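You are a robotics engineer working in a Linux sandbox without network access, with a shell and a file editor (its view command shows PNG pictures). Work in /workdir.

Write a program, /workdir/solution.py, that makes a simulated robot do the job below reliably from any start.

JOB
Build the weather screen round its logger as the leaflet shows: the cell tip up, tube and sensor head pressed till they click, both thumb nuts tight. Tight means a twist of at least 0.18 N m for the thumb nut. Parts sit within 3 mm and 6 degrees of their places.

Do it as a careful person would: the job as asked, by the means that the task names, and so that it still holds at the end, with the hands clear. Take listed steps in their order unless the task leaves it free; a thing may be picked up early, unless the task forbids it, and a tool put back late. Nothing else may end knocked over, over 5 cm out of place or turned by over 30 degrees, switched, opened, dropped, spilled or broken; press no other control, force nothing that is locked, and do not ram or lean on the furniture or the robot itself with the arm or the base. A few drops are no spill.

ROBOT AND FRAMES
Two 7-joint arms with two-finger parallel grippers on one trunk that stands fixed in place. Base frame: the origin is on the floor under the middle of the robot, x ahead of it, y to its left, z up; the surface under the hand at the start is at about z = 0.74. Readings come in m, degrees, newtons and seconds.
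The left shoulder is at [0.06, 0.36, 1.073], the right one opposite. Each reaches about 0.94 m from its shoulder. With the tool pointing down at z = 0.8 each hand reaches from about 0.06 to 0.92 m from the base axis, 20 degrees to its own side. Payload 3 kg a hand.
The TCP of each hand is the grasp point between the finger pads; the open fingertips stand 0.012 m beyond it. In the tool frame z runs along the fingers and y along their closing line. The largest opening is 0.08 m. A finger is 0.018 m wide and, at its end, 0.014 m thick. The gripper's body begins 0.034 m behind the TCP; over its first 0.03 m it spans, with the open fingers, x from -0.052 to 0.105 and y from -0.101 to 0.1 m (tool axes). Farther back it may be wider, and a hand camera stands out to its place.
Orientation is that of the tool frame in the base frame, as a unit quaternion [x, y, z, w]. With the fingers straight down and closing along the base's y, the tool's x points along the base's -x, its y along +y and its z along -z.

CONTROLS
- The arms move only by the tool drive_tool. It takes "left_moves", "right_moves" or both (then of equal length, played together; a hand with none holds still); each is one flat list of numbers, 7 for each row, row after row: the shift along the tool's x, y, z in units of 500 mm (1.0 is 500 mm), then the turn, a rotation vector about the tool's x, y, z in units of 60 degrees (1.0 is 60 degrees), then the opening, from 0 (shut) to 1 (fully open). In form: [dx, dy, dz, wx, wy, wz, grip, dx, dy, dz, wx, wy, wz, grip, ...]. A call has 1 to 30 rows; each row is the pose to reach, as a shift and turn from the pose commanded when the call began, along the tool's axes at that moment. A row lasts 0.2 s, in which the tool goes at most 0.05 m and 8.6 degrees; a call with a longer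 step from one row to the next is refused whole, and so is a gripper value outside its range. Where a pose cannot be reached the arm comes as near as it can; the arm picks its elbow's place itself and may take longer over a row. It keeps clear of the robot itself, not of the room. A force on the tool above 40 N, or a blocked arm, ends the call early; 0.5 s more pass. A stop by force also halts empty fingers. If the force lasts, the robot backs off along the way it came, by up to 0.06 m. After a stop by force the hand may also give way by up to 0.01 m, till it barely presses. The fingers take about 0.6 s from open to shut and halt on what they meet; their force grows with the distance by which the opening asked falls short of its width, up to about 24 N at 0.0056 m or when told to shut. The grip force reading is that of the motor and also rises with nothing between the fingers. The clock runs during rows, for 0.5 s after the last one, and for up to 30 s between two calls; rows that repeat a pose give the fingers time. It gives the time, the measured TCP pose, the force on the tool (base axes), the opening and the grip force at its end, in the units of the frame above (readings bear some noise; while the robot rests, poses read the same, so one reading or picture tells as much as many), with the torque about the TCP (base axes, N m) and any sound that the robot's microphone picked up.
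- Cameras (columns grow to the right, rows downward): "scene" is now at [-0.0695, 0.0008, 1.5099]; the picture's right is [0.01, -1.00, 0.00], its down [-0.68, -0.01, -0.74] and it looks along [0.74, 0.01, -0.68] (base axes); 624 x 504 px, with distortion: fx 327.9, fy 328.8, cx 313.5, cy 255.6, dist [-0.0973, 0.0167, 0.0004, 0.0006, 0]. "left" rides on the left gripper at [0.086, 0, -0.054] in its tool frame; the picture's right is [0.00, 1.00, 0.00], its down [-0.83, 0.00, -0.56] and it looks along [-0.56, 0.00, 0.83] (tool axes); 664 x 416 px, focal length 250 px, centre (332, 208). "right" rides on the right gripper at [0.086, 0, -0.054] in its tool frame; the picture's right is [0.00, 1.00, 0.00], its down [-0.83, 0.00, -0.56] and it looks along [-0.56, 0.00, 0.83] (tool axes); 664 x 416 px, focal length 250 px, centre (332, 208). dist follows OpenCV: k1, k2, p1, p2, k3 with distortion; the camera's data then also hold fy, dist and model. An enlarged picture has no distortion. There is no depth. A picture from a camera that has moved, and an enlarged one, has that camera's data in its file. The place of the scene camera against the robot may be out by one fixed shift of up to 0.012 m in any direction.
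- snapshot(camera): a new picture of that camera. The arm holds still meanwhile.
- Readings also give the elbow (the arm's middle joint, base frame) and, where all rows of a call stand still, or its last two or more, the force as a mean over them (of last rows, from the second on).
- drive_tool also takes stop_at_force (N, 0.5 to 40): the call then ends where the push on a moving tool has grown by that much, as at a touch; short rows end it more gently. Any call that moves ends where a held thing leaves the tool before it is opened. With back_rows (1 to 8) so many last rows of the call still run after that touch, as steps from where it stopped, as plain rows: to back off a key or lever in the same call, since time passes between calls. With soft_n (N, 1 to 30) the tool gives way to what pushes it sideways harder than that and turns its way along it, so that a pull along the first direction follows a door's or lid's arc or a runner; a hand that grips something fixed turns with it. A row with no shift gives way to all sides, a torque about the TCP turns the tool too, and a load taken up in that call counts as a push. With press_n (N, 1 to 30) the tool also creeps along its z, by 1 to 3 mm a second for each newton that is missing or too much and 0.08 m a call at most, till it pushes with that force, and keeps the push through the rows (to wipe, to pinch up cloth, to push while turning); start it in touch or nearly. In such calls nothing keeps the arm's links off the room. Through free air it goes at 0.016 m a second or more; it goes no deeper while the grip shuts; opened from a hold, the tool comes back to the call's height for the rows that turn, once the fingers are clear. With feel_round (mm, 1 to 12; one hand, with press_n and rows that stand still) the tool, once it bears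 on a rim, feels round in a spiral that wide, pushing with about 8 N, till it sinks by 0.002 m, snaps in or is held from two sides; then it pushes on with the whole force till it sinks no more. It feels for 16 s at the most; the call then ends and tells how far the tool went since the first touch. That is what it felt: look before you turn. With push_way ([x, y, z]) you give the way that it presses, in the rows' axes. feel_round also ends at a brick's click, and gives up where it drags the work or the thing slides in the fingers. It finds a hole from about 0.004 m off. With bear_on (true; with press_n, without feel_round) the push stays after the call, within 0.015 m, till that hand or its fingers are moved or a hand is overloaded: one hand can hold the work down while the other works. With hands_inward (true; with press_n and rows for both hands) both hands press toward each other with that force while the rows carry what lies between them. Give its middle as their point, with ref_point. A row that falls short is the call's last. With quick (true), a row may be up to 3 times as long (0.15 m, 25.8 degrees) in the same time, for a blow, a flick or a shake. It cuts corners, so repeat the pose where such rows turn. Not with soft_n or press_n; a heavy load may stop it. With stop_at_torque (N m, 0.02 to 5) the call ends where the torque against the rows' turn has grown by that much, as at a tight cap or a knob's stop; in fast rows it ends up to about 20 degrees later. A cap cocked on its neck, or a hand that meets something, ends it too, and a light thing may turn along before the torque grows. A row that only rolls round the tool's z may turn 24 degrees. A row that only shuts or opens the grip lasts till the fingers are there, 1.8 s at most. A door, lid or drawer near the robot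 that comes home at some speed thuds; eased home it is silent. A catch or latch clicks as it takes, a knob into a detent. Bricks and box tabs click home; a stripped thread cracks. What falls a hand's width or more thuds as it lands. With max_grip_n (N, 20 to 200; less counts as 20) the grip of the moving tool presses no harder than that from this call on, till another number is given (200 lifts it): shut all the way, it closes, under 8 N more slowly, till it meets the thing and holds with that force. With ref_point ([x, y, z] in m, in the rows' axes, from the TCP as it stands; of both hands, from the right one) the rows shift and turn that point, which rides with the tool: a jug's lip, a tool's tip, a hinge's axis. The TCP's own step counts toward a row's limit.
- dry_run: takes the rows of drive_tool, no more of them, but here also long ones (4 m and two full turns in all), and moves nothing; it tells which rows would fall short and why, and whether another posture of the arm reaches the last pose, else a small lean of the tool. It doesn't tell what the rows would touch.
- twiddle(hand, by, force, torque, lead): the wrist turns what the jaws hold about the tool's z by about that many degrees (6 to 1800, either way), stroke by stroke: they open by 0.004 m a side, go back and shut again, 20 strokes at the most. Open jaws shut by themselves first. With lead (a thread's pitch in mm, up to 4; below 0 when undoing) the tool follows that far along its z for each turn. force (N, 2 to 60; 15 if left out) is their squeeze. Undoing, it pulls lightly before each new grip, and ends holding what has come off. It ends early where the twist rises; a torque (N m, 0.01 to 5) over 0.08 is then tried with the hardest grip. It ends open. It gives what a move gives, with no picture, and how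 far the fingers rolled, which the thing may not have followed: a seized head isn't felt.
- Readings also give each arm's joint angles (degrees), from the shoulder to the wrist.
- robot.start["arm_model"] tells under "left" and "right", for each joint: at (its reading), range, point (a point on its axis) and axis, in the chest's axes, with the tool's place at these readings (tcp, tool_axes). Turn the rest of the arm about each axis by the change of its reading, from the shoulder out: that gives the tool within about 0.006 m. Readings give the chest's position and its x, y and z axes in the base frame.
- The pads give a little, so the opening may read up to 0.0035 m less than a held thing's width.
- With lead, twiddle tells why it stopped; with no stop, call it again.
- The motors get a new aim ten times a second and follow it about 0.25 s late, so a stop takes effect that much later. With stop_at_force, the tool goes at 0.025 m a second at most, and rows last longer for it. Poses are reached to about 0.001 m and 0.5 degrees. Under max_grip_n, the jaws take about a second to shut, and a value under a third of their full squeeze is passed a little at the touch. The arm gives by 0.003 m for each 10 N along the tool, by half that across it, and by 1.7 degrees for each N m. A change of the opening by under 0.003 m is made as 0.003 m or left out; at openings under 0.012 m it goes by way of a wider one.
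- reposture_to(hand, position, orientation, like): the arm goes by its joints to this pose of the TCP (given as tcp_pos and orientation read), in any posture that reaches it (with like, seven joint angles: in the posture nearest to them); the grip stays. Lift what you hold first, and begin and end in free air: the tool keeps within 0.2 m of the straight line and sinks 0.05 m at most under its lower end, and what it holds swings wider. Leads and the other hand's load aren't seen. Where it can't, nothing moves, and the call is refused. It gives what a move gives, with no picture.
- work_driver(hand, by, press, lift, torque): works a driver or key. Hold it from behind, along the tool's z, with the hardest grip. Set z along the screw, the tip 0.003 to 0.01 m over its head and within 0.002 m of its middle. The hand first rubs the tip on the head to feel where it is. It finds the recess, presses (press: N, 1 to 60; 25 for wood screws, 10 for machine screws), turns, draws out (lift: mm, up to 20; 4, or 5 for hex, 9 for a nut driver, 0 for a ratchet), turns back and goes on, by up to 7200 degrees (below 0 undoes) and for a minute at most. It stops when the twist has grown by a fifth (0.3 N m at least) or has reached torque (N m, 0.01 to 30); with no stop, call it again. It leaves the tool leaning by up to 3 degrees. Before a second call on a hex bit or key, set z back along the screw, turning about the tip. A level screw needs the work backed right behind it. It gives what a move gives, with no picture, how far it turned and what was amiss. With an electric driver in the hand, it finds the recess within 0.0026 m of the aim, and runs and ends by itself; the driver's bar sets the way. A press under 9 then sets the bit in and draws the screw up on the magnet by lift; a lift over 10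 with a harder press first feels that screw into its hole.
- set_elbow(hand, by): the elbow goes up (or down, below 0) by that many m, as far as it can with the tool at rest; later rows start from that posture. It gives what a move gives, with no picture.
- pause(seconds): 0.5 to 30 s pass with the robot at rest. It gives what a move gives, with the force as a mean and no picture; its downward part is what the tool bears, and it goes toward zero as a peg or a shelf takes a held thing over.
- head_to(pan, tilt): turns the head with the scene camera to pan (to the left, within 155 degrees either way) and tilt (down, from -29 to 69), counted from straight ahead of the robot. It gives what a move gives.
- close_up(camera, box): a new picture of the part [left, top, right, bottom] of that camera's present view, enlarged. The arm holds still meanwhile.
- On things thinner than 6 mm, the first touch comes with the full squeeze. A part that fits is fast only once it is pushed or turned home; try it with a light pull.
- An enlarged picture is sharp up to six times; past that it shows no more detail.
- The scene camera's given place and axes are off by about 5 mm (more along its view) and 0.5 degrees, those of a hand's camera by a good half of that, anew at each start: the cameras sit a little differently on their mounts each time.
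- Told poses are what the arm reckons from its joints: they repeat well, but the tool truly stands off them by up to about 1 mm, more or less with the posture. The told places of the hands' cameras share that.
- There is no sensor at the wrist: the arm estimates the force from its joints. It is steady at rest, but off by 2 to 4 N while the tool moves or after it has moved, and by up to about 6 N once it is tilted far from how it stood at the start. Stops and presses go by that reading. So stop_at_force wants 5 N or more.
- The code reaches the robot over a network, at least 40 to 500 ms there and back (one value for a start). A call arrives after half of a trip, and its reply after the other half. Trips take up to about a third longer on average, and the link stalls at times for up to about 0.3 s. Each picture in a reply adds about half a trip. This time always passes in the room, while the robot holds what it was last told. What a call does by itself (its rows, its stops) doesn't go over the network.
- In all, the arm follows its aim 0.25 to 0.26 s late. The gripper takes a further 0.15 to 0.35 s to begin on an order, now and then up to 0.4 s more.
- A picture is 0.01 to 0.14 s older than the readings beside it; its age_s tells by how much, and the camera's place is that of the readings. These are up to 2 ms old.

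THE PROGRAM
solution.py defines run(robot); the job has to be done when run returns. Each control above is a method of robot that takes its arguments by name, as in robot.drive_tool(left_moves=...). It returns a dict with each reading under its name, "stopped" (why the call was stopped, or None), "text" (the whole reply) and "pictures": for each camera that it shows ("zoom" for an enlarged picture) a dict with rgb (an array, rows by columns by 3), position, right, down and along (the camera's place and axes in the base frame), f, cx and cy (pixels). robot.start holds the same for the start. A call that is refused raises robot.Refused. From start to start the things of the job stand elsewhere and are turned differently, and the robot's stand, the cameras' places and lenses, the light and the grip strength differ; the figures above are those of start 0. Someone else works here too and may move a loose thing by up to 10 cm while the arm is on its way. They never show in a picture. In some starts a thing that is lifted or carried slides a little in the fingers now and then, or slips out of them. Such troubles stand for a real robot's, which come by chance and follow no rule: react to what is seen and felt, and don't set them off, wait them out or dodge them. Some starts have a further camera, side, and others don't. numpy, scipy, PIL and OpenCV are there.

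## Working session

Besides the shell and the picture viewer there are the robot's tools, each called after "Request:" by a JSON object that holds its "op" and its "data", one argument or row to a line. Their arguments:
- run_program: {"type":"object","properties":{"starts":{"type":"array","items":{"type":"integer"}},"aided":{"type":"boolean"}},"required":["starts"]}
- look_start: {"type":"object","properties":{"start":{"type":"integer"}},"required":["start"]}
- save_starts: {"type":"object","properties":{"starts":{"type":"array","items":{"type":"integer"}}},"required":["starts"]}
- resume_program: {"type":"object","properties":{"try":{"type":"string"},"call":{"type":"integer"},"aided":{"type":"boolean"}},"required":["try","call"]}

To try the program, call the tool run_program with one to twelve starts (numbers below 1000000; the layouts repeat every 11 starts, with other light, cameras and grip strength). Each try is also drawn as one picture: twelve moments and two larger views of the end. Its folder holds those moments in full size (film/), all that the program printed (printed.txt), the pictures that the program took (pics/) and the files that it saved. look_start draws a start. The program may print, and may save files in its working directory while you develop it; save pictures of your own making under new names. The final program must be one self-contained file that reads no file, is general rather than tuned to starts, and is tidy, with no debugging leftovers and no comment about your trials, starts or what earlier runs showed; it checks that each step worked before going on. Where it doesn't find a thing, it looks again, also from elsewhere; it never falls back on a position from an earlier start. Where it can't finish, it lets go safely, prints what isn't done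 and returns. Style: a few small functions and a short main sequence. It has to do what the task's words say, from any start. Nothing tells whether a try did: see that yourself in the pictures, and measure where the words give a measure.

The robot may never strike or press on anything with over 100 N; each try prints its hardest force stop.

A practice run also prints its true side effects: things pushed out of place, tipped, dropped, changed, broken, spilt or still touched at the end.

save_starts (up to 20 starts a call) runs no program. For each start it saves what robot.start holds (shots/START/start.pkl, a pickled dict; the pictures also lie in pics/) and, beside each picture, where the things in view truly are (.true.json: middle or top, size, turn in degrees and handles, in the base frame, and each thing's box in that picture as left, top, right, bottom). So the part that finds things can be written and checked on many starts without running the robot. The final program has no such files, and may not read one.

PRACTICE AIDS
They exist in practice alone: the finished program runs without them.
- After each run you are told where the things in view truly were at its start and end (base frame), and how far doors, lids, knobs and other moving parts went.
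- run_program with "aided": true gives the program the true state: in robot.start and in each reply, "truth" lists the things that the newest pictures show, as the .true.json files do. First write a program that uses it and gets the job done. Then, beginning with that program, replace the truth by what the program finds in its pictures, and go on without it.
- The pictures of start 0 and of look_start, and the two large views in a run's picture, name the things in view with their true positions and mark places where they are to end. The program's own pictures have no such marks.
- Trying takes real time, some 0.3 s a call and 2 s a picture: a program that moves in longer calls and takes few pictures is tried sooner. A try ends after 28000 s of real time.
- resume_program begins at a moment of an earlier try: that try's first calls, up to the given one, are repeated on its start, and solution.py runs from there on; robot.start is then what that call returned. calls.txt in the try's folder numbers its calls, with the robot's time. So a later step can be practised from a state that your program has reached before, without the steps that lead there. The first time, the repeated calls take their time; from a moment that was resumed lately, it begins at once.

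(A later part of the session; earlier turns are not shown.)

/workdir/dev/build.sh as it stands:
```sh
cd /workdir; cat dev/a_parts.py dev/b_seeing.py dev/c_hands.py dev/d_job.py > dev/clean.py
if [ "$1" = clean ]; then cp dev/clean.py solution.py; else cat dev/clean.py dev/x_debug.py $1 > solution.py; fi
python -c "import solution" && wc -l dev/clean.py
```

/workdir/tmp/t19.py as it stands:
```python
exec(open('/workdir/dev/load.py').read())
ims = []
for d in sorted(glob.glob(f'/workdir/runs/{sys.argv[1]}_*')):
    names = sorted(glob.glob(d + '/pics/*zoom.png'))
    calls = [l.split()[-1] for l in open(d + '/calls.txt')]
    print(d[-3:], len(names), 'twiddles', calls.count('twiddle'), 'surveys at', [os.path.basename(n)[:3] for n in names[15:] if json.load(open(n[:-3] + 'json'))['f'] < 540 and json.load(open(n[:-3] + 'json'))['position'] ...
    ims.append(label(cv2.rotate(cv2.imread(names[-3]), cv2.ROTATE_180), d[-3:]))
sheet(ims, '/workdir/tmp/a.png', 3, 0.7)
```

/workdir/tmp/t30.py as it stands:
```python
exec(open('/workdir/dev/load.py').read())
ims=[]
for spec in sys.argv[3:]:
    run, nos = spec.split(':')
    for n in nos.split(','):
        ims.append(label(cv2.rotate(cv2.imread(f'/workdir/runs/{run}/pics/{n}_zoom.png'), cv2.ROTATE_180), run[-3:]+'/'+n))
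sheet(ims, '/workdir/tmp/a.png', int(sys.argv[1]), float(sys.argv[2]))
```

Request:
{"op": "resume_program", "data": {
  "try": "062_start195",
  "call": 431
}}

```text
start 195: the program ran to its end; ended at 1192 s after 104 calls; force stops 0; side effects: none; picture: runs/063_start195/film.png
truly, at the start (base frame, m): screen base middle [0.743, -0.029, 0.808], turned -89.0 degrees; louvre ring middle [0.645, 0.143, 0.752], turned -78.0 degrees; louvre ring middle [0.689, 0.346, 0.752], turned -91.0 degrees; louvre ring middle [0.84, 0.16, 0.752], turned -90.0 degrees; louvre ring middle [0.912, 0.319, 0.752], turned -80.0 degrees; screen roof middle [0.818, -0.226, 0.759], turned -60.0 degrees; spacer middle [0.627, -0.169, 0.757], turned -91.0 degrees; spacer middle [0.626, -0.219, 0.757], turned -91.0 degrees; spacer middle [0.626, -0.269, 0.757], turned -91.0 degrees; spacer middle [0.625, -0.319, 0.757], turned -91.0 degrees; spacer middle [0.625, -0.369, 0.757], turned -91.0 degrees; spacer middle [0.677, -0.17, 0.757], turned -91.0 degrees; spacer middle [0.676, -0.22, 0.757], turned -91.0 degrees; spacer middle [0.676, -0.27, 0.757], turned -91.0 degrees; spacer middle [0.675, -0.32, 0.757], turned -91.0 degrees; spacer middle [0.675, -0.37, 0.757], turned -91.0 degrees
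truly, at the end (base frame, m): screen base middle [0.743, -0.029, 0.808], turned -89.0 degrees; louvre ring middle [0.743, -0.029, 0.787], turned -89.0 degrees; louvre ring middle [0.744, -0.029, 0.824], turned -89.0 degrees; louvre ring middle [0.743, -0.029, 0.805], turned -89.0 degrees; louvre ring middle [0.743, -0.029, 0.842], turned -89.0 degrees; screen roof middle [0.744, -0.028, 0.868], turned -90.0 degrees; thumb nut middle [0.743, 0.014, 0.882], turned -130.0 degrees; thumb nut middle [0.744, -0.072, 0.882], turned -157.0 degrees; spacer board middle [0.651, -0.27, 0.747], turned -91.0 degrees; logger board middle [0.827, -0.415, 0.753], turned -104.0 degrees
done
cpu 24 []
```

```bash
cd /workdir && grep -E "survey|plan|lying|SETBACK|lower|height|torque" runs/063_start195/log.txt | cut -c1-190 | head -40; python dev/mk9.py 062_start195 14 && sh dev/build.sh dev/r9.py; sed -n 340,359p runs/062_start195/calls.txt | tr '\n' ';'
```

```text
 705.4 survey v0 right (0.66, 0.3) 
 709.4 survey v1 right (0.87, 0.3) 
 714.8 survey v2 right (0.66, 0.3) 
 722.0 survey v3 left (0.66, 0.3) 
 728.9   fit0 v[4] lying q=1.00 nut [ 834.3 -388.4  750.3] tilt [ 15.  -21.4] yaw 27.5 [ 0.3 -0.4  0.9]
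 728.9   fit1 v[4] lying q=0.97 nut [ 888.3 -401.3  751.1] tilt [ 14.9 -24.1] yaw -5.5 [ 0.3 -0.4  0.9]
 728.9 survey v4 right (0.87, 0.3) nut(834,-388,750) nut(888,-401,751)
 728.9  plan nut [ 834.3 -388.4  750.3] tilt [ 15.  -21.4] yaw 27.5 ('right', '(-19,-1)', '(1,20)')
 740.5   fit3 v[5] lying q=0.86 nut [ 832.7 -386.3  753.2] tilt [ 14.6 -21.7] yaw 26.0 [ 0.3 -0.4  0.9]
 746.2   lower 21.7 -> 21.8
 760.2   lower 9.1 -> 9.0
 761.3   lower 2.6 -> 1.4
 763.8   height -0.1 True
 763.8  plan nut [ 888.3 -401.3  751.1] tilt [ 14.9 -24.1] yaw -5.5 ('right', '(-2,28)', '(1,40)')
 771.2   fit21 v[9] lying q=0.92 nut [ 885.9 -399.4  753.3] tilt [ 13.8 -24.7] yaw 15.0 [ 0.2 -0.4  0.9]
 777.1   lower 22.9 -> 22.9
 791.3   lower 9.0 -> 8.9
 792.3   lower 2.6 -> 1.5
 794.7   height 0.3 True
 970.0    #72 left [742.4  13.8 900.8] w 38.9 F [-0.3, 1.5, 0.0] ['fingers rolled: 281.0', 'stopped: the twist at the wrist rose to the torque asked for']
 973.5   height 0.1 True
1180.4    #97 right [744.  -72.8 902.7] w 38.2 F [0.7, 0.6, 0.6] ['fingers rolled: 242.0', 'stopped: the twist at the wrist rose to the torque asked for']
1184.5   height 0.4 True
1336 dev/clean.py
340 550.4 s drive_tool;341 551.6 s drive_tool;342 553.0 s drive_tool;343 553.1 s close_up;344 556.6 s drive_tool;345 559.9 s drive_tool;346 560.0 s close_up;347 562.8 s drive_tool;348 564.7 s drive_tool;349 564.9 s close_up;350 570.1 s drive_tool;351 573.4 s drive_tool;352 573.6 s close_up;353 575.0 s drive_tool;354 577.0 s drive_tool;355 578.8 s drive_tool;356 580.3 s drive_tool;357 582.0 s drive_tool;358 585.0 s drive_tool;359 586.3 s drive_tool;
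```

Request:
{"op": "resume_program", "data": {
  "try": "062_start195",
  "call": 349
}}

```text
start 195: the program ran to its end; ended at 1151 s after 171 calls; force stops 0; side effects: none; picture: runs/064_start195/film.png
truly, at the start (base frame, m): screen base middle [0.743, -0.029, 0.808], turned -89.0 degrees; louvre ring middle [0.645, 0.143, 0.752], turned -78.0 degrees; louvre ring middle [0.689, 0.346, 0.752], turned -91.0 degrees; louvre ring middle [0.84, 0.16, 0.752], turned -90.0 degrees; louvre ring middle [0.912, 0.319, 0.752], turned -80.0 degrees; screen roof middle [0.818, -0.226, 0.759], turned -60.0 degrees; spacer middle [0.627, -0.169, 0.757], turned -91.0 degrees; spacer middle [0.626, -0.219, 0.757], turned -91.0 degrees; spacer middle [0.626, -0.269, 0.757], turned -91.0 degrees; spacer middle [0.625, -0.319, 0.757], turned -91.0 degrees; spacer middle [0.625, -0.369, 0.757], turned -91.0 degrees; spacer middle [0.677, -0.17, 0.757], turned -91.0 degrees; spacer middle [0.676, -0.22, 0.757], turned -91.0 degrees; spacer middle [0.676, -0.27, 0.757], turned -91.0 degrees; spacer middle [0.675, -0.32, 0.757], turned -91.0 degrees; spacer middle [0.675, -0.37, 0.757], turned -91.0 degrees
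truly, at the end (base frame, m): screen base middle [0.743, -0.029, 0.808], turned -89.0 degrees; louvre ring middle [0.742, -0.029, 0.787], turned -88.0 degrees; louvre ring middle [0.743, -0.029, 0.824], turned -89.0 degrees; louvre ring middle [0.743, -0.029, 0.805], turned -88.0 degrees; louvre ring middle [0.742, -0.029, 0.842], turned -89.0 degrees; screen roof middle [0.743, -0.028, 0.868], turned -89.0 degrees; spacer middle [0.743, -0.071, 0.853], turned -90.0 degrees; spacer middle [0.742, 0.014, 0.853], turned -89.0 degrees; logger cell middle [0.743, -0.029, 0.863], turned -103.0 degrees; logger tube middle [0.743, -0.029, 0.818], turned -95.0 degrees; sensor head middle [0.743, -0.029, 0.869], turned -78.0 degrees; thumb nut middle [0.742, 0.014, 0.882], turned -153.0 degrees; thumb nut middle [0.743, -0.072, 0.882], turned -156.0 degrees; spacer board middle [0.651, -0.27, 0.747], turned -91.0 degrees; logger board middle [0.829, -0.409, 0.753], turned -104.0 degrees
done
cpu 19 []
```

```bash
cd /workdir && grep -E "survey|plan|SETBACK|heard" runs/064_start195/log.txt | cut -c1-170 | head -12; sh dev/build.sh clean; mkdir -p dev/v065 && cp dev/[abcd]_*.py dev/v065/; awk 'length>120' solution.py; diff runs/062_start195/solution.py solution.py
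```

```text
 567.3 survey v0 right (0.66, 0.3) spacer(625,-371,748) spacer(676,-372,748) head(845,-430,748) roof(820,-227,739)
 571.7 survey v1 right (0.87, 0.3) spacer(625,-371,748) spacer(676,-372,748) nut(837,-382,748) nut(891,-395,748) head(848,-431,749) roof(818,-227,739)
 571.7  plan head [ 847.6 -430.6  749.4] tilt [0. 0.] yaw 0.0 ('right', '(-24,10)', '(1,10)')
 606.4    #26 right [743.3 -29.9 878. ] w 26.3 F [-5.4, -6.1, 27.5] ['heard: snap']
 611.1  plan spacer [ 675.6 -371.7  747.9] tilt [0. 0.] yaw 0.0 ('right', '(-0,10)', '(1,10)')
 639.7  plan spacer [ 625.  -371.1  748.1] tilt [0. 0.] yaw 0.0 ('right', '(-0,15)', '(1,15)')
 668.4  plan roof [ 818.3 -227.   739.5] tilt [0. 0.] yaw -59.7 ('right', '(-0,15)', '(-29,15)')
 699.0  plan nut [ 836.9 -381.7  747.8] tilt [0. 0.] yaw 0.0 ('right', '(-0,15)', '(1,15)')
 728.9  plan nut [ 890.9 -395.2  748. ] tilt [0. 0.] yaw 0.0 ('right', '(16,20)', '(1,20)')
1336 dev/clean.py
122a123
> SOCKET = Solid([(0, 0), (16.5, 0), (16.5, 19), (0, 19)])  # the tube waits in it, on its board
201c202
<         return self.lean < 26
---
>         return self.lean < 34
500c501,502
<     """Ways in which a dropped part comes to rest: a plate aslant, others on their side, a nut also on its head."""
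---
>     """Ways in which an upset part comes to rest: a plate aslant, others on their side,
>     a nut also on its head or leaning on its peg."""
503c505,506
<     return [turn(way, 90) for way in round_z(12)] + [turn(X, 180)] * (thing.kind == 'nut')
---
>     perched = [turn(X, 180)] + [turn(way, 27) for way in round_z(8)]
>     return [turn(way, 90) for way in round_z(12)] + perched * (thing.kind == 'nut')
859a863
>         self.sockets = []  # points on the one that the tube has left
941c945
<         points = np.concatenate([thing.surface for thing in things] + [self.boards] + self.snags)
---
>         points = np.concatenate([thing.surface for thing in things] + [self.boards] + self.sockets + self.snags)
1035c1039
<             turned = max(swing, spin) > 4 if part.wide else swing > 11
---
>             turned = seen.upright != part.upright or (max(swing, spin) > 4 if part.wide else swing > 11)
1057a1062,1063
>         if part.kind == 'tube' and not self.sockets:
>             self.sockets.append(part.pos + SOCKET.surface)
```

Request:
{"op": "run_program", "data": {
  "starts": [200,201,202,203,204,205,206,207,208,209,210,211]
}}

```text
start 200: the program ran to its end; ended at 1158 s after 489 calls; force stops 0; side effects: none; picture: runs/065_start200/film.png
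truly, at the start (base frame, m): screen base middle [0.745, -0.024, 0.808], turned -98.0 degrees; louvre ring middle [0.665, 0.161, 0.752], turned -89.0 degrees; louvre ring middle [0.677, 0.346, 0.752], turned -97.0 degrees; louvre ring middle [0.896, 0.171, 0.752], turned -69.0 degrees; louvre ring middle [0.854, 0.384, 0.752], turned -101.0 degrees; screen roof middle [0.85, -0.205, 0.759], turned -106.0 degrees; spacer middle [0.603, -0.189, 0.757], turned -89.0 degrees; spacer middle [0.604, -0.239, 0.757], turned -89.0 degrees; spacer middle [0.605, -0.289, 0.757], turned -89.0 degrees; spacer middle [0.606, -0.339, 0.757], turned -89.0 degrees; spacer middle [0.607, -0.389, 0.757], turned -89.0 degrees; spacer middle [0.653, -0.188, 0.757], turned -89.0 degrees; spacer middle [0.654, -0.238, 0.757], turned -89.0 degrees; spacer middle [0.655, -0.288, 0.757], turned -89.0 degrees; spacer middle [0.656, -0.338, 0.757], turned -89.0 degrees; spacer middle [0.657, -0.388, 0.757], turned -89.0 degrees
truly, at the end (base frame, m): screen base middle [0.745, -0.024, 0.808], turned -98.0 degrees; louvre ring middle [0.745, -0.024, 0.787], turned -98.0 degrees; louvre ring middle [0.745, -0.024, 0.824], turned -99.0 degrees; louvre ring middle [0.744, -0.024, 0.805], turned -98.0 degrees; louvre ring middle [0.745, -0.024, 0.842], turned -99.0 degrees; screen roof middle [0.745, -0.023, 0.868], turned -99.0 degrees; spacer middle [0.738, -0.066, 0.779], turned -98.0 degrees; spacer middle [0.738, -0.066, 0.797], turned -97.0 degrees; spacer middle [0.738, -0.066, 0.816], turned -99.0 degrees; spacer middle [0.751, 0.019, 0.779], turned -98.0 degrees; spacer middle [0.751, 0.019, 0.797], turned -100.0 degrees; spacer middle [0.751, 0.019, 0.816], turned -98.0 degrees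; spacer middle [0.751, 0.018, 0.834], turned -97.0 degrees; logger cell middle [0.745, -0.023, 0.863], turned -91.0 degrees; logger tube middle [0.745, -0.024, 0.818], turned -91.0 degrees; sensor head middle [0.745, -0.024, 0.869], turned -91.0 degrees
The weather screen is built.

start 201: the program ran to its end; ended at 1383 s after 613 calls; force stops 0; side effects: none; picture: runs/065_start201/film.png
truly, at the start (base frame, m): screen base middle [0.77, -0.018, 0.808], turned -96.0 degrees; louvre ring middle [0.649, 0.16, 0.752], turned -82.0 degrees; louvre ring middle [0.669, 0.332, 0.752], turned -102.0 degrees; louvre ring middle [0.839, 0.166, 0.752], turned -78.0 degrees; louvre ring middle [0.856, 0.367, 0.752], turned -94.0 degrees; screen roof middle [0.848, -0.204, 0.759], turned -90.0 degrees; spacer middle [0.643, -0.163, 0.757], turned -100.0 degrees; spacer middle [0.634, -0.212, 0.757], turned -100.0 degrees; spacer middle [0.625, -0.262, 0.757], turned -100.0 degrees; spacer middle [0.616, -0.311, 0.757], turned -100.0 degrees; spacer middle [0.607, -0.36, 0.757], turned -100.0 degrees; spacer middle [0.693, -0.172, 0.757], turned -100.0 degrees; spacer middle [0.684, -0.221, 0.757], turned -100.0 degrees; spacer middle [0.675, -0.271, 0.757], turned -100.0 degrees; spacer middle [0.666, -0.32, 0.757], turned -100.0 degrees; spacer middle [0.657, -0.369, 0.757], turned -100.0 degrees
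truly, at the end (base frame, m): screen base middle [0.769, -0.018, 0.808], turned -96.0 degrees; louvre ring middle [0.77, -0.017, 0.805], turned -96.0 degrees; louvre ring middle [0.77, -0.017, 0.824], turned -97.0 degrees; louvre ring middle [0.77, -0.018, 0.787], turned -96.0 degrees; louvre ring middle [0.77, -0.017, 0.842], turned -97.0 degrees; screen roof middle [0.77, -0.017, 0.868], turned -97.0 degrees; spacer middle [0.764, -0.06, 0.779], turned -104.0 degrees; spacer middle [0.765, -0.06, 0.797], turned -77.0 degrees; spacer middle [0.765, -0.06, 0.816], turned -106.0 degrees; spacer middle [0.764, -0.06, 0.834], turned -107.0 degrees; spacer middle [0.774, 0.025, 0.779], turned -108.0 degrees; spacer middle [0.774, 0.025, 0.797], turned -81.0 degrees; spacer middle [0.774, 0.026, 0.816], turned -106.0 degrees; spacer middle [0.775, 0.025, 0.834], turned -106.0 degrees; spacer middle [0.775, 0.025, 0.853], turned -111.0 degrees; logger cell middle [0.77, -0.018, 0.863], turned -124.0 degrees
The weather screen is built.

start 202: the program ran to its end; ended at 1912 s after 572 calls; force stops 0; side effects: none; picture: runs/065_start202/film.png
truly, at the start (base frame, m): screen base middle [0.744, -0.013, 0.808], turned -79.0 degrees; louvre ring middle [0.648, 0.179, 0.752], turned -88.0 degrees; louvre ring middle [0.669, 0.364, 0.752], turned -122.0 degrees; louvre ring middle [0.835, 0.158, 0.752], turned -89.0 degrees; louvre ring middle [0.878, 0.33, 0.752], turned -103.0 degrees; screen roof middle [0.846, -0.205, 0.759], turned -105.0 degrees; spacer middle [0.625, -0.188, 0.757], turned -85.0 degrees; spacer middle [0.629, -0.238, 0.757], turned -85.0 degrees; spacer middle [0.634, -0.288, 0.757], turned -85.0 degrees; spacer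 middle [0.638, -0.338, 0.757], turned -85.0 degrees; spacer middle [0.643, -0.387, 0.757], turned -85.0 degrees; spacer middle [0.675, -0.184, 0.757], turned -85.0 degrees; spacer middle [0.679, -0.234, 0.757], turned -85.0 degrees; spacer middle [0.684, -0.283, 0.757], turned -85.0 degrees; spacer middle [0.688, -0.333, 0.757], turned -85.0 degrees; spacer middle [0.693, -0.383, 0.757], turned -85.0 degrees
truly, at the end (base frame, m): screen base middle [0.744, -0.013, 0.808], turned -79.0 degrees; louvre ring middle [0.744, -0.013, 0.787], turned -79.0 degrees; louvre ring middle [0.744, -0.013, 0.823], turned -79.0 degrees; louvre ring middle [0.896, 0.083, 0.752], turned -90.0 degrees; louvre ring middle [0.743, -0.013, 0.805], turned -79.0 degrees; screen roof middle [0.846, -0.205, 0.759], turned -105.0 degrees; spacer middle [0.752, -0.055, 0.779], turned -75.0 degrees; spacer middle [0.752, -0.055, 0.797], turned -74.0 degrees; spacer middle [0.752, -0.055, 0.816], turned -75.0 degrees; spacer middle [0.752, -0.055, 0.834], turned -75.0 degrees; spacer middle [0.643, -0.387, 0.757], turned -85.0 degrees; spacer middle [0.736, 0.03, 0.779], turned -76.0 degrees; spacer middle [0.735, 0.03, 0.797], turned -77.0 degrees; spacer middle [0.736, 0.03, 0.816], turned -76.0 degrees; spacer middle [0.736, 0.029, 0.834], turned -73.0 degrees; spacer middle [0.693, -0.383, 0.757], turned -85.0 degrees
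Stopped: no ring was found within reach. Not done: fit ring, fit tube, fit cell, fit head, fit spacer, fit spacer, fit roof, fit nut, fit nut, tighten nut, tighten nut

start 203: the program ran to its end; ended at 1159 s after 493 calls; force stops 0; side effects: none; picture: runs/065_start203/film.png
truly, at the start (base frame, m): screen base middle [0.746, -0.008, 0.808], turned -89.0 degrees; louvre ring middle [0.658, 0.168, 0.752], turned -76.0 degrees; louvre ring middle [0.673, 0.34, 0.752], turned -93.0 degrees; louvre ring middle [0.84, 0.164, 0.752], turned -75.0 degrees; louvre ring middle [0.868, 0.375, 0.752], turned -79.0 degrees; screen roof middle [0.791, -0.255, 0.759], turned -90.0 degrees; spacer middle [0.617, -0.209, 0.757], turned -91.0 degrees; spacer middle [0.616, -0.259, 0.757], turned -91.0 degrees; spacer middle [0.615, -0.309, 0.757], turned -91.0 degrees; spacer middle [0.614, -0.359, 0.757], turned -91.0 degrees; spacer middle [0.613, -0.409, 0.757], turned -91.0 degrees; spacer middle [0.667, -0.21, 0.757], turned -91.0 degrees; spacer middle [0.666, -0.26, 0.757], turned -91.0 degrees; spacer middle [0.665, -0.31, 0.757], turned -91.0 degrees; spacer middle [0.664, -0.36, 0.757], turned -91.0 degrees; spacer middle [0.663, -0.41, 0.757], turned -91.0 degrees
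truly, at the end (base frame, m): screen base middle [0.746, -0.008, 0.808], turned -89.0 degrees; louvre ring middle [0.746, -0.009, 0.787], turned -89.0 degrees; louvre ring middle [0.746, -0.008, 0.824], turned -89.0 degrees; louvre ring middle [0.746, -0.008, 0.805], turned -89.0 degrees; louvre ring middle [0.746, -0.008, 0.842], turned -90.0 degrees; screen roof middle [0.746, -0.007, 0.868], turned -90.0 degrees; spacer middle [0.747, -0.051, 0.779], turned -90.0 degrees; spacer middle [0.746, -0.051, 0.797], turned -88.0 degrees; spacer middle [0.747, -0.051, 0.816], turned -92.0 degrees; spacer middle [0.746, -0.051, 0.834], turned -90.0 degrees; spacer middle [0.745, 0.035, 0.779], turned -90.0 degrees; spacer middle [0.745, 0.035, 0.797], turned -91.0 degrees; spacer middle [0.745, 0.034, 0.816], turned -90.0 degrees; spacer middle [0.746, 0.035, 0.834], turned -89.0 degrees; spacer middle [0.746, 0.034, 0.853], turned -91.0 degrees; logger cell middle [0.746, -0.008, 0.863], turned -86.0 degrees
The weather screen is built.

start 204: the program ran to its end; ended at 1175 s after 564 calls; force stops 0; side effects: none; picture: runs/065_start204/film.png
truly, at the start (base frame, m): screen base middle [0.788, -0.019, 0.808], turned -79.0 degrees; louvre ring middle [0.667, 0.161, 0.752], turned -80.0 degrees; louvre ring middle [0.666, 0.337, 0.752], turned -98.0 degrees; louvre ring middle [0.845, 0.17, 0.752], turned -70.0 degrees; louvre ring middle [0.826, 0.366, 0.752], turned -83.0 degrees; screen roof middle [0.809, -0.203, 0.759], turned -77.0 degrees; spacer middle [0.607, -0.129, 0.757], turned -88.0 degrees; spacer middle [0.609, -0.179, 0.757], turned -88.0 degrees; spacer middle [0.611, -0.229, 0.757], turned -88.0 degrees; spacer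 middle [0.613, -0.279, 0.757], turned -88.0 degrees; spacer middle [0.615, -0.329, 0.757], turned -88.0 degrees; spacer middle [0.657, -0.127, 0.757], turned -88.0 degrees; spacer middle [0.659, -0.177, 0.757], turned -88.0 degrees; spacer middle [0.661, -0.227, 0.757], turned -88.0 degrees; spacer middle [0.663, -0.277, 0.757], turned -88.0 degrees; spacer middle [0.665, -0.327, 0.757], turned -88.0 degrees
truly, at the end (base frame, m): screen base middle [0.788, -0.019, 0.808], turned -79.0 degrees; louvre ring middle [0.789, -0.019, 0.805], turned -79.0 degrees; louvre ring middle [0.788, -0.019, 0.824], turned -79.0 degrees; louvre ring middle [0.788, -0.018, 0.787], turned -79.0 degrees; louvre ring middle [0.788, -0.018, 0.842], turned -79.0 degrees; screen roof middle [0.788, -0.018, 0.868], turned -80.0 degrees; spacer middle [0.78, 0.023, 0.797], turned -78.0 degrees; spacer middle [0.796, -0.061, 0.797], turned -77.0 degrees; spacer middle [0.796, -0.061, 0.816], turned -82.0 degrees; spacer middle [0.796, -0.061, 0.834], turned -83.0 degrees; spacer middle [0.78, 0.023, 0.779], turned -79.0 degrees; spacer middle [0.796, -0.061, 0.779], turned -78.0 degrees; spacer middle [0.78, 0.023, 0.816], turned -78.0 degrees; spacer middle [0.78, 0.023, 0.834], turned -82.0 degrees; spacer middle [0.78, 0.023, 0.853], turned -80.0 degrees; logger cell middle [0.788, -0.019, 0.863], turned -53.0 degrees
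The weather screen is built.

start 205: the program ran to its end; ended at 1602 s after 721 calls; force stops 0; side effects: none; picture: runs/065_start205/film.png
truly, at the start (base frame, m): screen base middle [0.746, -0.01, 0.808], turned -84.0 degrees; louvre ring middle [0.675, 0.17, 0.752], turned -82.0 degrees; louvre ring middle [0.688, 0.368, 0.752], turned -90.0 degrees; louvre ring middle [0.845, 0.17, 0.752], turned -70.0 degrees; louvre ring middle [0.851, 0.389, 0.752], turned -76.0 degrees; screen roof middle [0.859, -0.219, 0.759], turned -81.0 degrees; spacer middle [0.656, -0.15, 0.757], turned -97.0 degrees; spacer middle [0.651, -0.199, 0.757], turned -97.0 degrees; spacer middle [0.645, -0.249, 0.757], turned -97.0 degrees; spacer middle [0.639, -0.299, 0.757], turned -97.0 degrees; spacer middle [0.633, -0.348, 0.757], turned -97.0 degrees; spacer middle [0.706, -0.155, 0.757], turned -97.0 degrees; spacer middle [0.7, -0.205, 0.757], turned -97.0 degrees; spacer middle [0.695, -0.255, 0.757], turned -97.0 degrees; spacer middle [0.689, -0.304, 0.757], turned -97.0 degrees; spacer middle [0.683, -0.354, 0.757], turned -97.0 degrees
truly, at the end (base frame, m): screen base middle [0.746, -0.01, 0.808], turned -84.0 degrees; louvre ring middle [0.746, -0.009, 0.787], turned -84.0 degrees; louvre ring middle [0.746, -0.009, 0.823], turned -83.0 degrees; louvre ring middle [0.746, -0.009, 0.805], turned -83.0 degrees; louvre ring middle [0.746, -0.01, 0.841], turned -83.0 degrees; screen roof middle [0.859, -0.219, 0.759], turned -81.0 degrees; spacer middle [0.751, -0.052, 0.779], turned -87.0 degrees; spacer middle [0.75, -0.052, 0.797], turned -87.0 degrees; spacer middle [0.751, -0.052, 0.816], turned -80.0 degrees; spacer middle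 [0.741, 0.033, 0.834], turned -87.0 degrees; spacer middle [0.741, 0.033, 0.852], turned -87.0 degrees; spacer middle [0.741, 0.034, 0.779], turned -97.0 degrees; spacer middle [0.741, 0.033, 0.797], turned -90.0 degrees; spacer middle [0.741, 0.033, 0.816], turned -87.0 degrees; spacer middle [0.861, -0.143, 0.746], turned 75.0 degrees; spacer middle [0.75, -0.053, 0.834], turned -85.0 degrees
Stopped: no spacer was found within reach. Not done: fit spacer, fit roof, fit nut, fit nut, tighten nut, tighten nut

start 206: the program ran to its end; ended at 1067 s after 482 calls; force stops 0; side effects: none; picture: runs/065_start206/film.png
truly, at the start (base frame, m): screen base middle [0.743, -0.029, 0.808], turned -89.0 degrees; louvre ring middle [0.645, 0.143, 0.752], turned -78.0 degrees; louvre ring middle [0.689, 0.347, 0.752], turned -91.0 degrees; louvre ring middle [0.839, 0.16, 0.752], turned -90.0 degrees; louvre ring middle [0.912, 0.32, 0.752], turned -80.0 degrees; screen roof middle [0.818, -0.226, 0.759], turned -60.0 degrees; spacer middle [0.627, -0.169, 0.757], turned -91.0 degrees; spacer middle [0.626, -0.219, 0.757], turned -91.0 degrees; spacer middle [0.626, -0.269, 0.757], turned -91.0 degrees; spacer middle [0.626, -0.319, 0.757], turned -91.0 degrees; spacer middle [0.625, -0.369, 0.757], turned -91.0 degrees; spacer middle [0.677, -0.17, 0.757], turned -91.0 degrees; spacer middle [0.676, -0.22, 0.757], turned -91.0 degrees; spacer middle [0.676, -0.27, 0.757], turned -91.0 degrees; spacer middle [0.676, -0.32, 0.757], turned -91.0 degrees; spacer middle [0.675, -0.37, 0.757], turned -91.0 degrees
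truly, at the end (base frame, m): screen base middle [0.743, -0.029, 0.808], turned -89.0 degrees; louvre ring middle [0.743, -0.029, 0.787], turned -89.0 degrees; louvre ring middle [0.743, -0.028, 0.824], turned -89.0 degrees; louvre ring middle [0.743, -0.028, 0.805], turned -89.0 degrees; louvre ring middle [0.742, -0.029, 0.842], turned -89.0 degrees; screen roof middle [0.743, -0.028, 0.868], turned -89.0 degrees; spacer middle [0.743, -0.071, 0.779], turned -89.0 degrees; spacer middle [0.743, -0.071, 0.797], turned -89.0 degrees; spacer middle [0.743, -0.072, 0.816], turned -80.0 degrees; spacer middle [0.743, -0.071, 0.834], turned -90.0 degrees; spacer middle [0.742, 0.015, 0.779], turned -90.0 degrees; spacer middle [0.742, 0.015, 0.797], turned -91.0 degrees; spacer middle [0.742, 0.015, 0.816], turned -90.0 degrees; spacer middle [0.742, 0.014, 0.834], turned -90.0 degrees; spacer middle [0.742, 0.014, 0.853], turned -90.0 degrees; logger cell middle [0.742, -0.029, 0.863], turned -103.0 degrees
The weather screen is built.

start 207: the program ran to its end; ended at 1093 s after 490 calls; force stops 0; side effects: none; picture: runs/065_start207/film.png
truly, at the start (base frame, m): screen base middle [0.754, -0.026, 0.808], turned -102.0 degrees; louvre ring middle [0.671, 0.172, 0.752], turned -92.0 degrees; louvre ring middle [0.656, 0.35, 0.752], turned -105.0 degrees; louvre ring middle [0.839, 0.171, 0.752], turned -69.0 degrees; louvre ring middle [0.85, 0.378, 0.752], turned -101.0 degrees; screen roof middle [0.913, -0.172, 0.759], turned -89.0 degrees; spacer middle [0.646, -0.201, 0.757], turned -100.0 degrees; spacer middle [0.638, -0.25, 0.757], turned -100.0 degrees; spacer middle [0.629, -0.299, 0.757], turned -100.0 degrees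; spacer middle [0.621, -0.349, 0.757], turned -100.0 degrees; spacer middle [0.613, -0.398, 0.757], turned -100.0 degrees; spacer middle [0.695, -0.209, 0.757], turned -100.0 degrees; spacer middle [0.687, -0.258, 0.757], turned -100.0 degrees; spacer middle [0.679, -0.308, 0.757], turned -100.0 degrees; spacer middle [0.67, -0.357, 0.757], turned -100.0 degrees; spacer middle [0.662, -0.406, 0.757], turned -100.0 degrees
truly, at the end (base frame, m): screen base middle [0.753, -0.026, 0.808], turned -102.0 degrees; louvre ring middle [0.754, -0.026, 0.787], turned -103.0 degrees; louvre ring middle [0.754, -0.026, 0.824], turned -102.0 degrees; louvre ring middle [0.754, -0.026, 0.805], turned -102.0 degrees; louvre ring middle [0.753, -0.026, 0.842], turned -103.0 degrees; screen roof middle [0.754, -0.025, 0.868], turned -103.0 degrees; spacer middle [0.745, -0.068, 0.779], turned -95.0 degrees; spacer middle [0.744, -0.068, 0.797], turned -103.0 degrees; spacer middle [0.762, 0.016, 0.779], turned -111.0 degrees; spacer middle [0.762, 0.016, 0.797], turned -112.0 degrees; thumb nut middle [0.762, 0.016, 0.882], turned -131.0 degrees; thumb nut middle [0.744, -0.068, 0.882], turned -96.0 degrees; spacer board middle [0.654, -0.303, 0.747], turned -100.0 degrees; logger board middle [0.832, -0.425, 0.753], turned -77.0 degrees
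The weather screen is built.

start 208: the program ran to its end; ended at 1139 s after 504 calls; force stops 0; side effects: none; picture: runs/065_start208/film.png
truly, at the start (base frame, m): screen base middle [0.742, -0.019, 0.808], turned -92.0 degrees; louvre ring middle [0.647, 0.152, 0.752], turned -85.0 degrees; louvre ring middle [0.668, 0.37, 0.752], turned -120.0 degrees; louvre ring middle [0.828, 0.156, 0.752], turned -74.0 degrees; louvre ring middle [0.855, 0.376, 0.752], turned -91.0 degrees; screen roof middle [0.88, -0.247, 0.759], turned -100.0 degrees; spacer middle [0.658, -0.186, 0.757], turned -98.0 degrees; spacer middle [0.651, -0.235, 0.757], turned -98.0 degrees; spacer middle [0.644, -0.285, 0.757], turned -98.0 degrees; spacer middle [0.637, -0.334, 0.757], turned -98.0 degrees; spacer middle [0.63, -0.384, 0.757], turned -98.0 degrees; spacer middle [0.707, -0.193, 0.757], turned -98.0 degrees; spacer middle [0.7, -0.242, 0.757], turned -98.0 degrees; spacer middle [0.693, -0.292, 0.757], turned -98.0 degrees; spacer middle [0.686, -0.341, 0.757], turned -98.0 degrees; spacer middle [0.679, -0.391, 0.757], turned -98.0 degrees
truly, at the end (base frame, m): screen base middle [0.742, -0.019, 0.808], turned -92.0 degrees; louvre ring middle [0.742, -0.018, 0.787], turned -91.0 degrees; louvre ring middle [0.743, -0.019, 0.824], turned -92.0 degrees; louvre ring middle [0.742, -0.018, 0.805], turned -91.0 degrees; louvre ring middle [0.743, -0.019, 0.842], turned -92.0 degrees; screen roof middle [0.743, -0.018, 0.868], turned -92.0 degrees; spacer middle [0.741, -0.062, 0.779], turned -98.0 degrees; spacer middle [0.741, -0.061, 0.797], turned -100.0 degrees; spacer middle [0.741, -0.062, 0.816], turned -100.0 degrees; spacer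 middle [0.741, -0.061, 0.834], turned -99.0 degrees; spacer middle [0.741, -0.061, 0.853], turned -101.0 degrees; spacer middle [0.744, 0.024, 0.779], turned -101.0 degrees; spacer middle [0.744, 0.025, 0.797], turned -97.0 degrees; spacer middle [0.744, 0.024, 0.816], turned -98.0 degrees; spacer middle [0.744, 0.024, 0.834], turned -99.0 degrees; spacer middle [0.744, 0.024, 0.853], turned -100.0 degrees
The weather screen is built.

start 209: the program ran to its end; ended at 667 s after 288 calls; force stops 0; side effects: none; picture: runs/065_start209/film.png
truly, at the start (base frame, m): screen base middle [0.764, -0.023, 0.808], turned -74.0 degrees; louvre ring middle [0.648, 0.175, 0.752], turned -85.0 degrees; louvre ring middle [0.671, 0.38, 0.752], turned -109.0 degrees; louvre ring middle [0.82, 0.162, 0.752], turned -72.0 degrees; louvre ring middle [0.86, 0.353, 0.752], turned -105.0 degrees; screen roof middle [0.806, -0.226, 0.759], turned -79.0 degrees; spacer middle [0.603, -0.176, 0.757], turned -87.0 degrees; spacer middle [0.606, -0.226, 0.757], turned -87.0 degrees; spacer middle [0.609, -0.276, 0.757], turned -87.0 degrees; spacer middle [0.612, -0.326, 0.757], turned -87.0 degrees; spacer middle [0.615, -0.376, 0.757], turned -87.0 degrees; spacer middle [0.653, -0.173, 0.757], turned -87.0 degrees; spacer middle [0.656, -0.223, 0.757], turned -87.0 degrees; spacer middle [0.659, -0.273, 0.757], turned -87.0 degrees; spacer middle [0.662, -0.323, 0.757], turned -87.0 degrees; spacer middle [0.665, -0.373, 0.757], turned -87.0 degrees
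truly, at the end (base frame, m): screen base middle [0.764, -0.023, 0.808], turned -74.0 degrees; louvre ring middle [0.764, -0.024, 0.787], turned -74.0 degrees; louvre ring middle [0.671, 0.38, 0.752], turned -109.0 degrees; louvre ring middle [0.885, 0.016, 0.752], turned -55.0 degrees; louvre ring middle [0.86, 0.353, 0.752], turned -105.0 degrees; screen roof middle [0.806, -0.226, 0.759], turned -79.0 degrees; spacer middle [0.775, -0.064, 0.779], turned -73.0 degrees; spacer middle [0.606, -0.226, 0.757], turned -87.0 degrees; spacer middle [0.609, -0.276, 0.757], turned -87.0 degrees; spacer middle [0.612, -0.326, 0.757], turned -87.0 degrees; spacer middle [0.615, -0.376, 0.757], turned -87.0 degrees; spacer middle [0.752, 0.018, 0.779], turned -138.0 degrees; spacer middle [0.656, -0.223, 0.757], turned -87.0 degrees; spacer middle [0.659, -0.273, 0.757], turned -87.0 degrees; spacer middle [0.662, -0.323, 0.757], turned -87.0 degrees; spacer middle [0.665, -0.373, 0.757], turned -87.0 degrees
Stopped: the ring has caught on the rods. Not done: fit ring, fit spacer, fit spacer, fit ring, fit spacer, fit spacer, fit ring, fit spacer, fit spacer, fit ring, fit tube, fit cell, fit head, fit spacer, fit spacer, fit roof, fit nut, fit nut, tighten nut, tighten nut

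start 210: the program ran to its end; ended at 1237 s after 532 calls; force stops 0; side effects: none; picture: runs/065_start210/film.png
truly, at the start (base frame, m): screen base middle [0.779, -0.007, 0.808], turned -94.0 degrees; louvre ring middle [0.675, 0.17, 0.752], turned -82.0 degrees; louvre ring middle [0.659, 0.364, 0.752], turned -94.0 degrees; louvre ring middle [0.866, 0.174, 0.752], turned -73.0 degrees; louvre ring middle [0.826, 0.351, 0.752], turned -78.0 degrees; screen roof middle [0.807, -0.198, 0.759], turned -79.0 degrees; spacer middle [0.634, -0.134, 0.757], turned -94.0 degrees; spacer middle [0.63, -0.184, 0.757], turned -94.0 degrees; spacer middle [0.626, -0.234, 0.757], turned -94.0 degrees; spacer middle [0.622, -0.283, 0.757], turned -94.0 degrees; spacer middle [0.618, -0.333, 0.757], turned -94.0 degrees; spacer middle [0.683, -0.138, 0.757], turned -94.0 degrees; spacer middle [0.68, -0.188, 0.757], turned -94.0 degrees; spacer middle [0.676, -0.237, 0.757], turned -94.0 degrees; spacer middle [0.672, -0.287, 0.757], turned -94.0 degrees; spacer middle [0.668, -0.337, 0.757], turned -94.0 degrees
truly, at the end (base frame, m): screen base middle [0.778, -0.007, 0.808], turned -94.0 degrees; louvre ring middle [0.779, -0.007, 0.805], turned -94.0 degrees; louvre ring middle [0.778, -0.008, 0.842], turned -95.0 degrees; louvre ring middle [0.779, -0.007, 0.787], turned -94.0 degrees; louvre ring middle [0.779, -0.007, 0.824], turned -95.0 degrees; screen roof middle [0.779, -0.006, 0.868], turned -94.0 degrees; spacer middle [0.775, -0.05, 0.779], turned -98.0 degrees; spacer middle [0.775, -0.05, 0.797], turned -99.0 degrees; spacer middle [0.775, -0.05, 0.816], turned -96.0 degrees; spacer middle [0.775, -0.05, 0.834],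 turned -98.0 degrees; spacer middle [0.775, -0.05, 0.853], turned -97.0 degrees; spacer middle [0.781, 0.036, 0.779], turned -98.0 degrees; spacer middle [0.781, 0.036, 0.797], turned -98.0 degrees; spacer middle [0.782, 0.036, 0.816], turned -97.0 degrees; spacer middle [0.781, 0.035, 0.834], turned -97.0 degrees; spacer middle [0.782, 0.036, 0.853], turned -98.0 degrees
The weather screen is built.

start 211: the program ran to its end; ended at 1481 s after 555 calls; force stops 0; side effects: none; picture: runs/065_start211/film.png
truly, at the start (base frame, m): screen base middle [0.745, -0.024, 0.808], turned -98.0 degrees; louvre ring middle [0.665, 0.161, 0.752], turned -89.0 degrees; louvre ring middle [0.677, 0.346, 0.752], turned -97.0 degrees; louvre ring middle [0.896, 0.171, 0.752], turned -69.0 degrees; louvre ring middle [0.854, 0.384, 0.752], turned -101.0 degrees; screen roof middle [0.85, -0.205, 0.759], turned -106.0 degrees; spacer middle [0.603, -0.189, 0.757], turned -89.0 degrees; spacer middle [0.604, -0.239, 0.757], turned -89.0 degrees; spacer middle [0.605, -0.289, 0.757], turned -89.0 degrees; spacer middle [0.606, -0.339, 0.757], turned -89.0 degrees; spacer middle [0.607, -0.389, 0.757], turned -89.0 degrees; spacer middle [0.653, -0.188, 0.757], turned -89.0 degrees; spacer middle [0.654, -0.238, 0.757], turned -89.0 degrees; spacer middle [0.655, -0.288, 0.757], turned -89.0 degrees; spacer middle [0.656, -0.338, 0.757], turned -89.0 degrees; spacer middle [0.657, -0.388, 0.757], turned -89.0 degrees
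truly, at the end (base frame, m): screen base middle [0.744, -0.023, 0.808], turned -97.0 degrees; louvre ring middle [0.745, -0.024, 0.787], turned -98.0 degrees; louvre ring middle [0.744, -0.024, 0.824], turned -98.0 degrees; louvre ring middle [0.745, -0.023, 0.805], turned -98.0 degrees; louvre ring middle [0.745, -0.024, 0.842], turned -98.0 degrees; screen roof middle [0.745, -0.022, 0.868], turned -98.0 degrees; spacer middle [0.739, -0.066, 0.779], turned -97.0 degrees; spacer middle [0.739, -0.066, 0.797], turned -98.0 degrees; spacer middle [0.739, -0.066, 0.816], turned -97.0 degrees; spacer middle [0.75, 0.019, 0.779], turned -97.0 degrees; spacer middle [0.75, 0.019, 0.797], turned -97.0 degrees; spacer middle [0.75, 0.019, 0.816], turned -100.0 degrees; spacer middle [0.75, 0.019, 0.834], turned -96.0 degrees; logger cell middle [0.745, -0.023, 0.863], turned -90.0 degrees; logger tube middle [0.744, -0.023, 0.818], turned -91.0 degrees; sensor head middle [0.744, -0.023, 0.869], turned -91.0 degrees
The weather screen is built.
```

```bash
cd /workdir; python tmp/t19.py 065 | cut -c1-150; cp tmp/a.png tmp/final065.png; for s in 209 202 205; do echo $s; ls runs/065_start$s/pics | grep zoom.png | cut -c1-3 | tr '\n' ' ' | cut -c1-520; done
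```

```text
200 119 twiddles 10 surveys at []
201 151 twiddles 10 surveys at ['484', '486', '490', '492', '506', '520', '522', '526', '529', '548', '551', '554', '556', '570', '579', '589', '598']
202 175 twiddles 0 surveys at ['122', '322', '326', '329', '332', '336', '339', '343', '346', '349', '353', '356', '359', '363', '366', '374', '377', 
203 117 twiddles 10 surveys at []
204 144 twiddles 10 surveys at ['341', '343', '347', '349', '513', '515', '518', '521']
205 209 twiddles 0 surveys at ['279', '282', '285', '287', '385', '387', '391', '393', '487', '490', '493', '497', '500', '503', '506', '509', '513', 
206 115 twiddles 10 surveys at []
207 115 twiddles 10 surveys at []
208 119 twiddles 10 surveys at []
209 85 twiddles 0 surveys at ['133', '136', '140', '143', '194', '197', '201', '203', '243', '245', '249', '251', '291', '294', '297', '299']
210 145 twiddles 10 surveys at []
211 139 twiddles 10 surveys at ['197', '200', '204', '206', '360', '362', '365', '368']
209
003 006 008 012 017 020 023 025 030 033 036 041 044 047 049 057 067 068 070 071 074 075 077 078 086 091 100 101 108 115 130 131 133 136 140 143 146 147 156 157 158 159 164 172 173 176 177 183 184 191 192 194 197 201 203 206 207 216 217 225 226 240 241 243 245 249 251 254 255 263 264 273 274 288 289 291 294 297 299 302 303 311 312 321 322 
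202
004 008 010 014 019 023 026 029 035 037 041 046 050 054 057 064 074 075 077 078 086 091 101 102 104 105 113 119 122 126 135 136 143 149 158 159 166 171 180 181 187 193 202 203 210 215 224 225 232 236 245 246 252 258 267 268 274 281 289 290 297 302 311 312 318 322 326 329 332 336 339 343 346 349 353 356 359 363 366 371 372 374 377 380 382 384 385 386 387 390 393 396 400 403 406 410 413 416 420 423 426 429 432 438 439 441 443 447 449 452 453 454 455 457 460 463 466 470 473 476 479 483 486 489 492 496 499 505 506 508 
205
004 007 010 013 018 022 025 027 032 035 039 044 047 050 052 059 069 070 077 082 092 093 100 106 115 116 123 129 139 140 149 153 162 163 170 177 186 187 194 199 208 209 216 220 229 230 237 242 251 252 259 264 276 277 279 282 285 287 290 291 295 303 304 307 308 314 318 327 328 334 335 337 338 345 350 358 359 366 371 382 383 385 387 391 393 395 396 400 408 409 412 413 421 425 434 435 441 444 452 453 455 456 465 468 476 477 484 487 490 493 497 500 503 506 509 513 516 519 522 525 529 534 535 537 539 542 545 547 548 550 
```

```bash
cd /workdir && python tmp/t30.py 5 0.52 065_start209:115,130,131,140,143,146,147,156,157,158,159,164,172,173,176,183,184,191,192,216,321,322 065_start202:329,339 065_start205:493
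```

```text
(no output)
```

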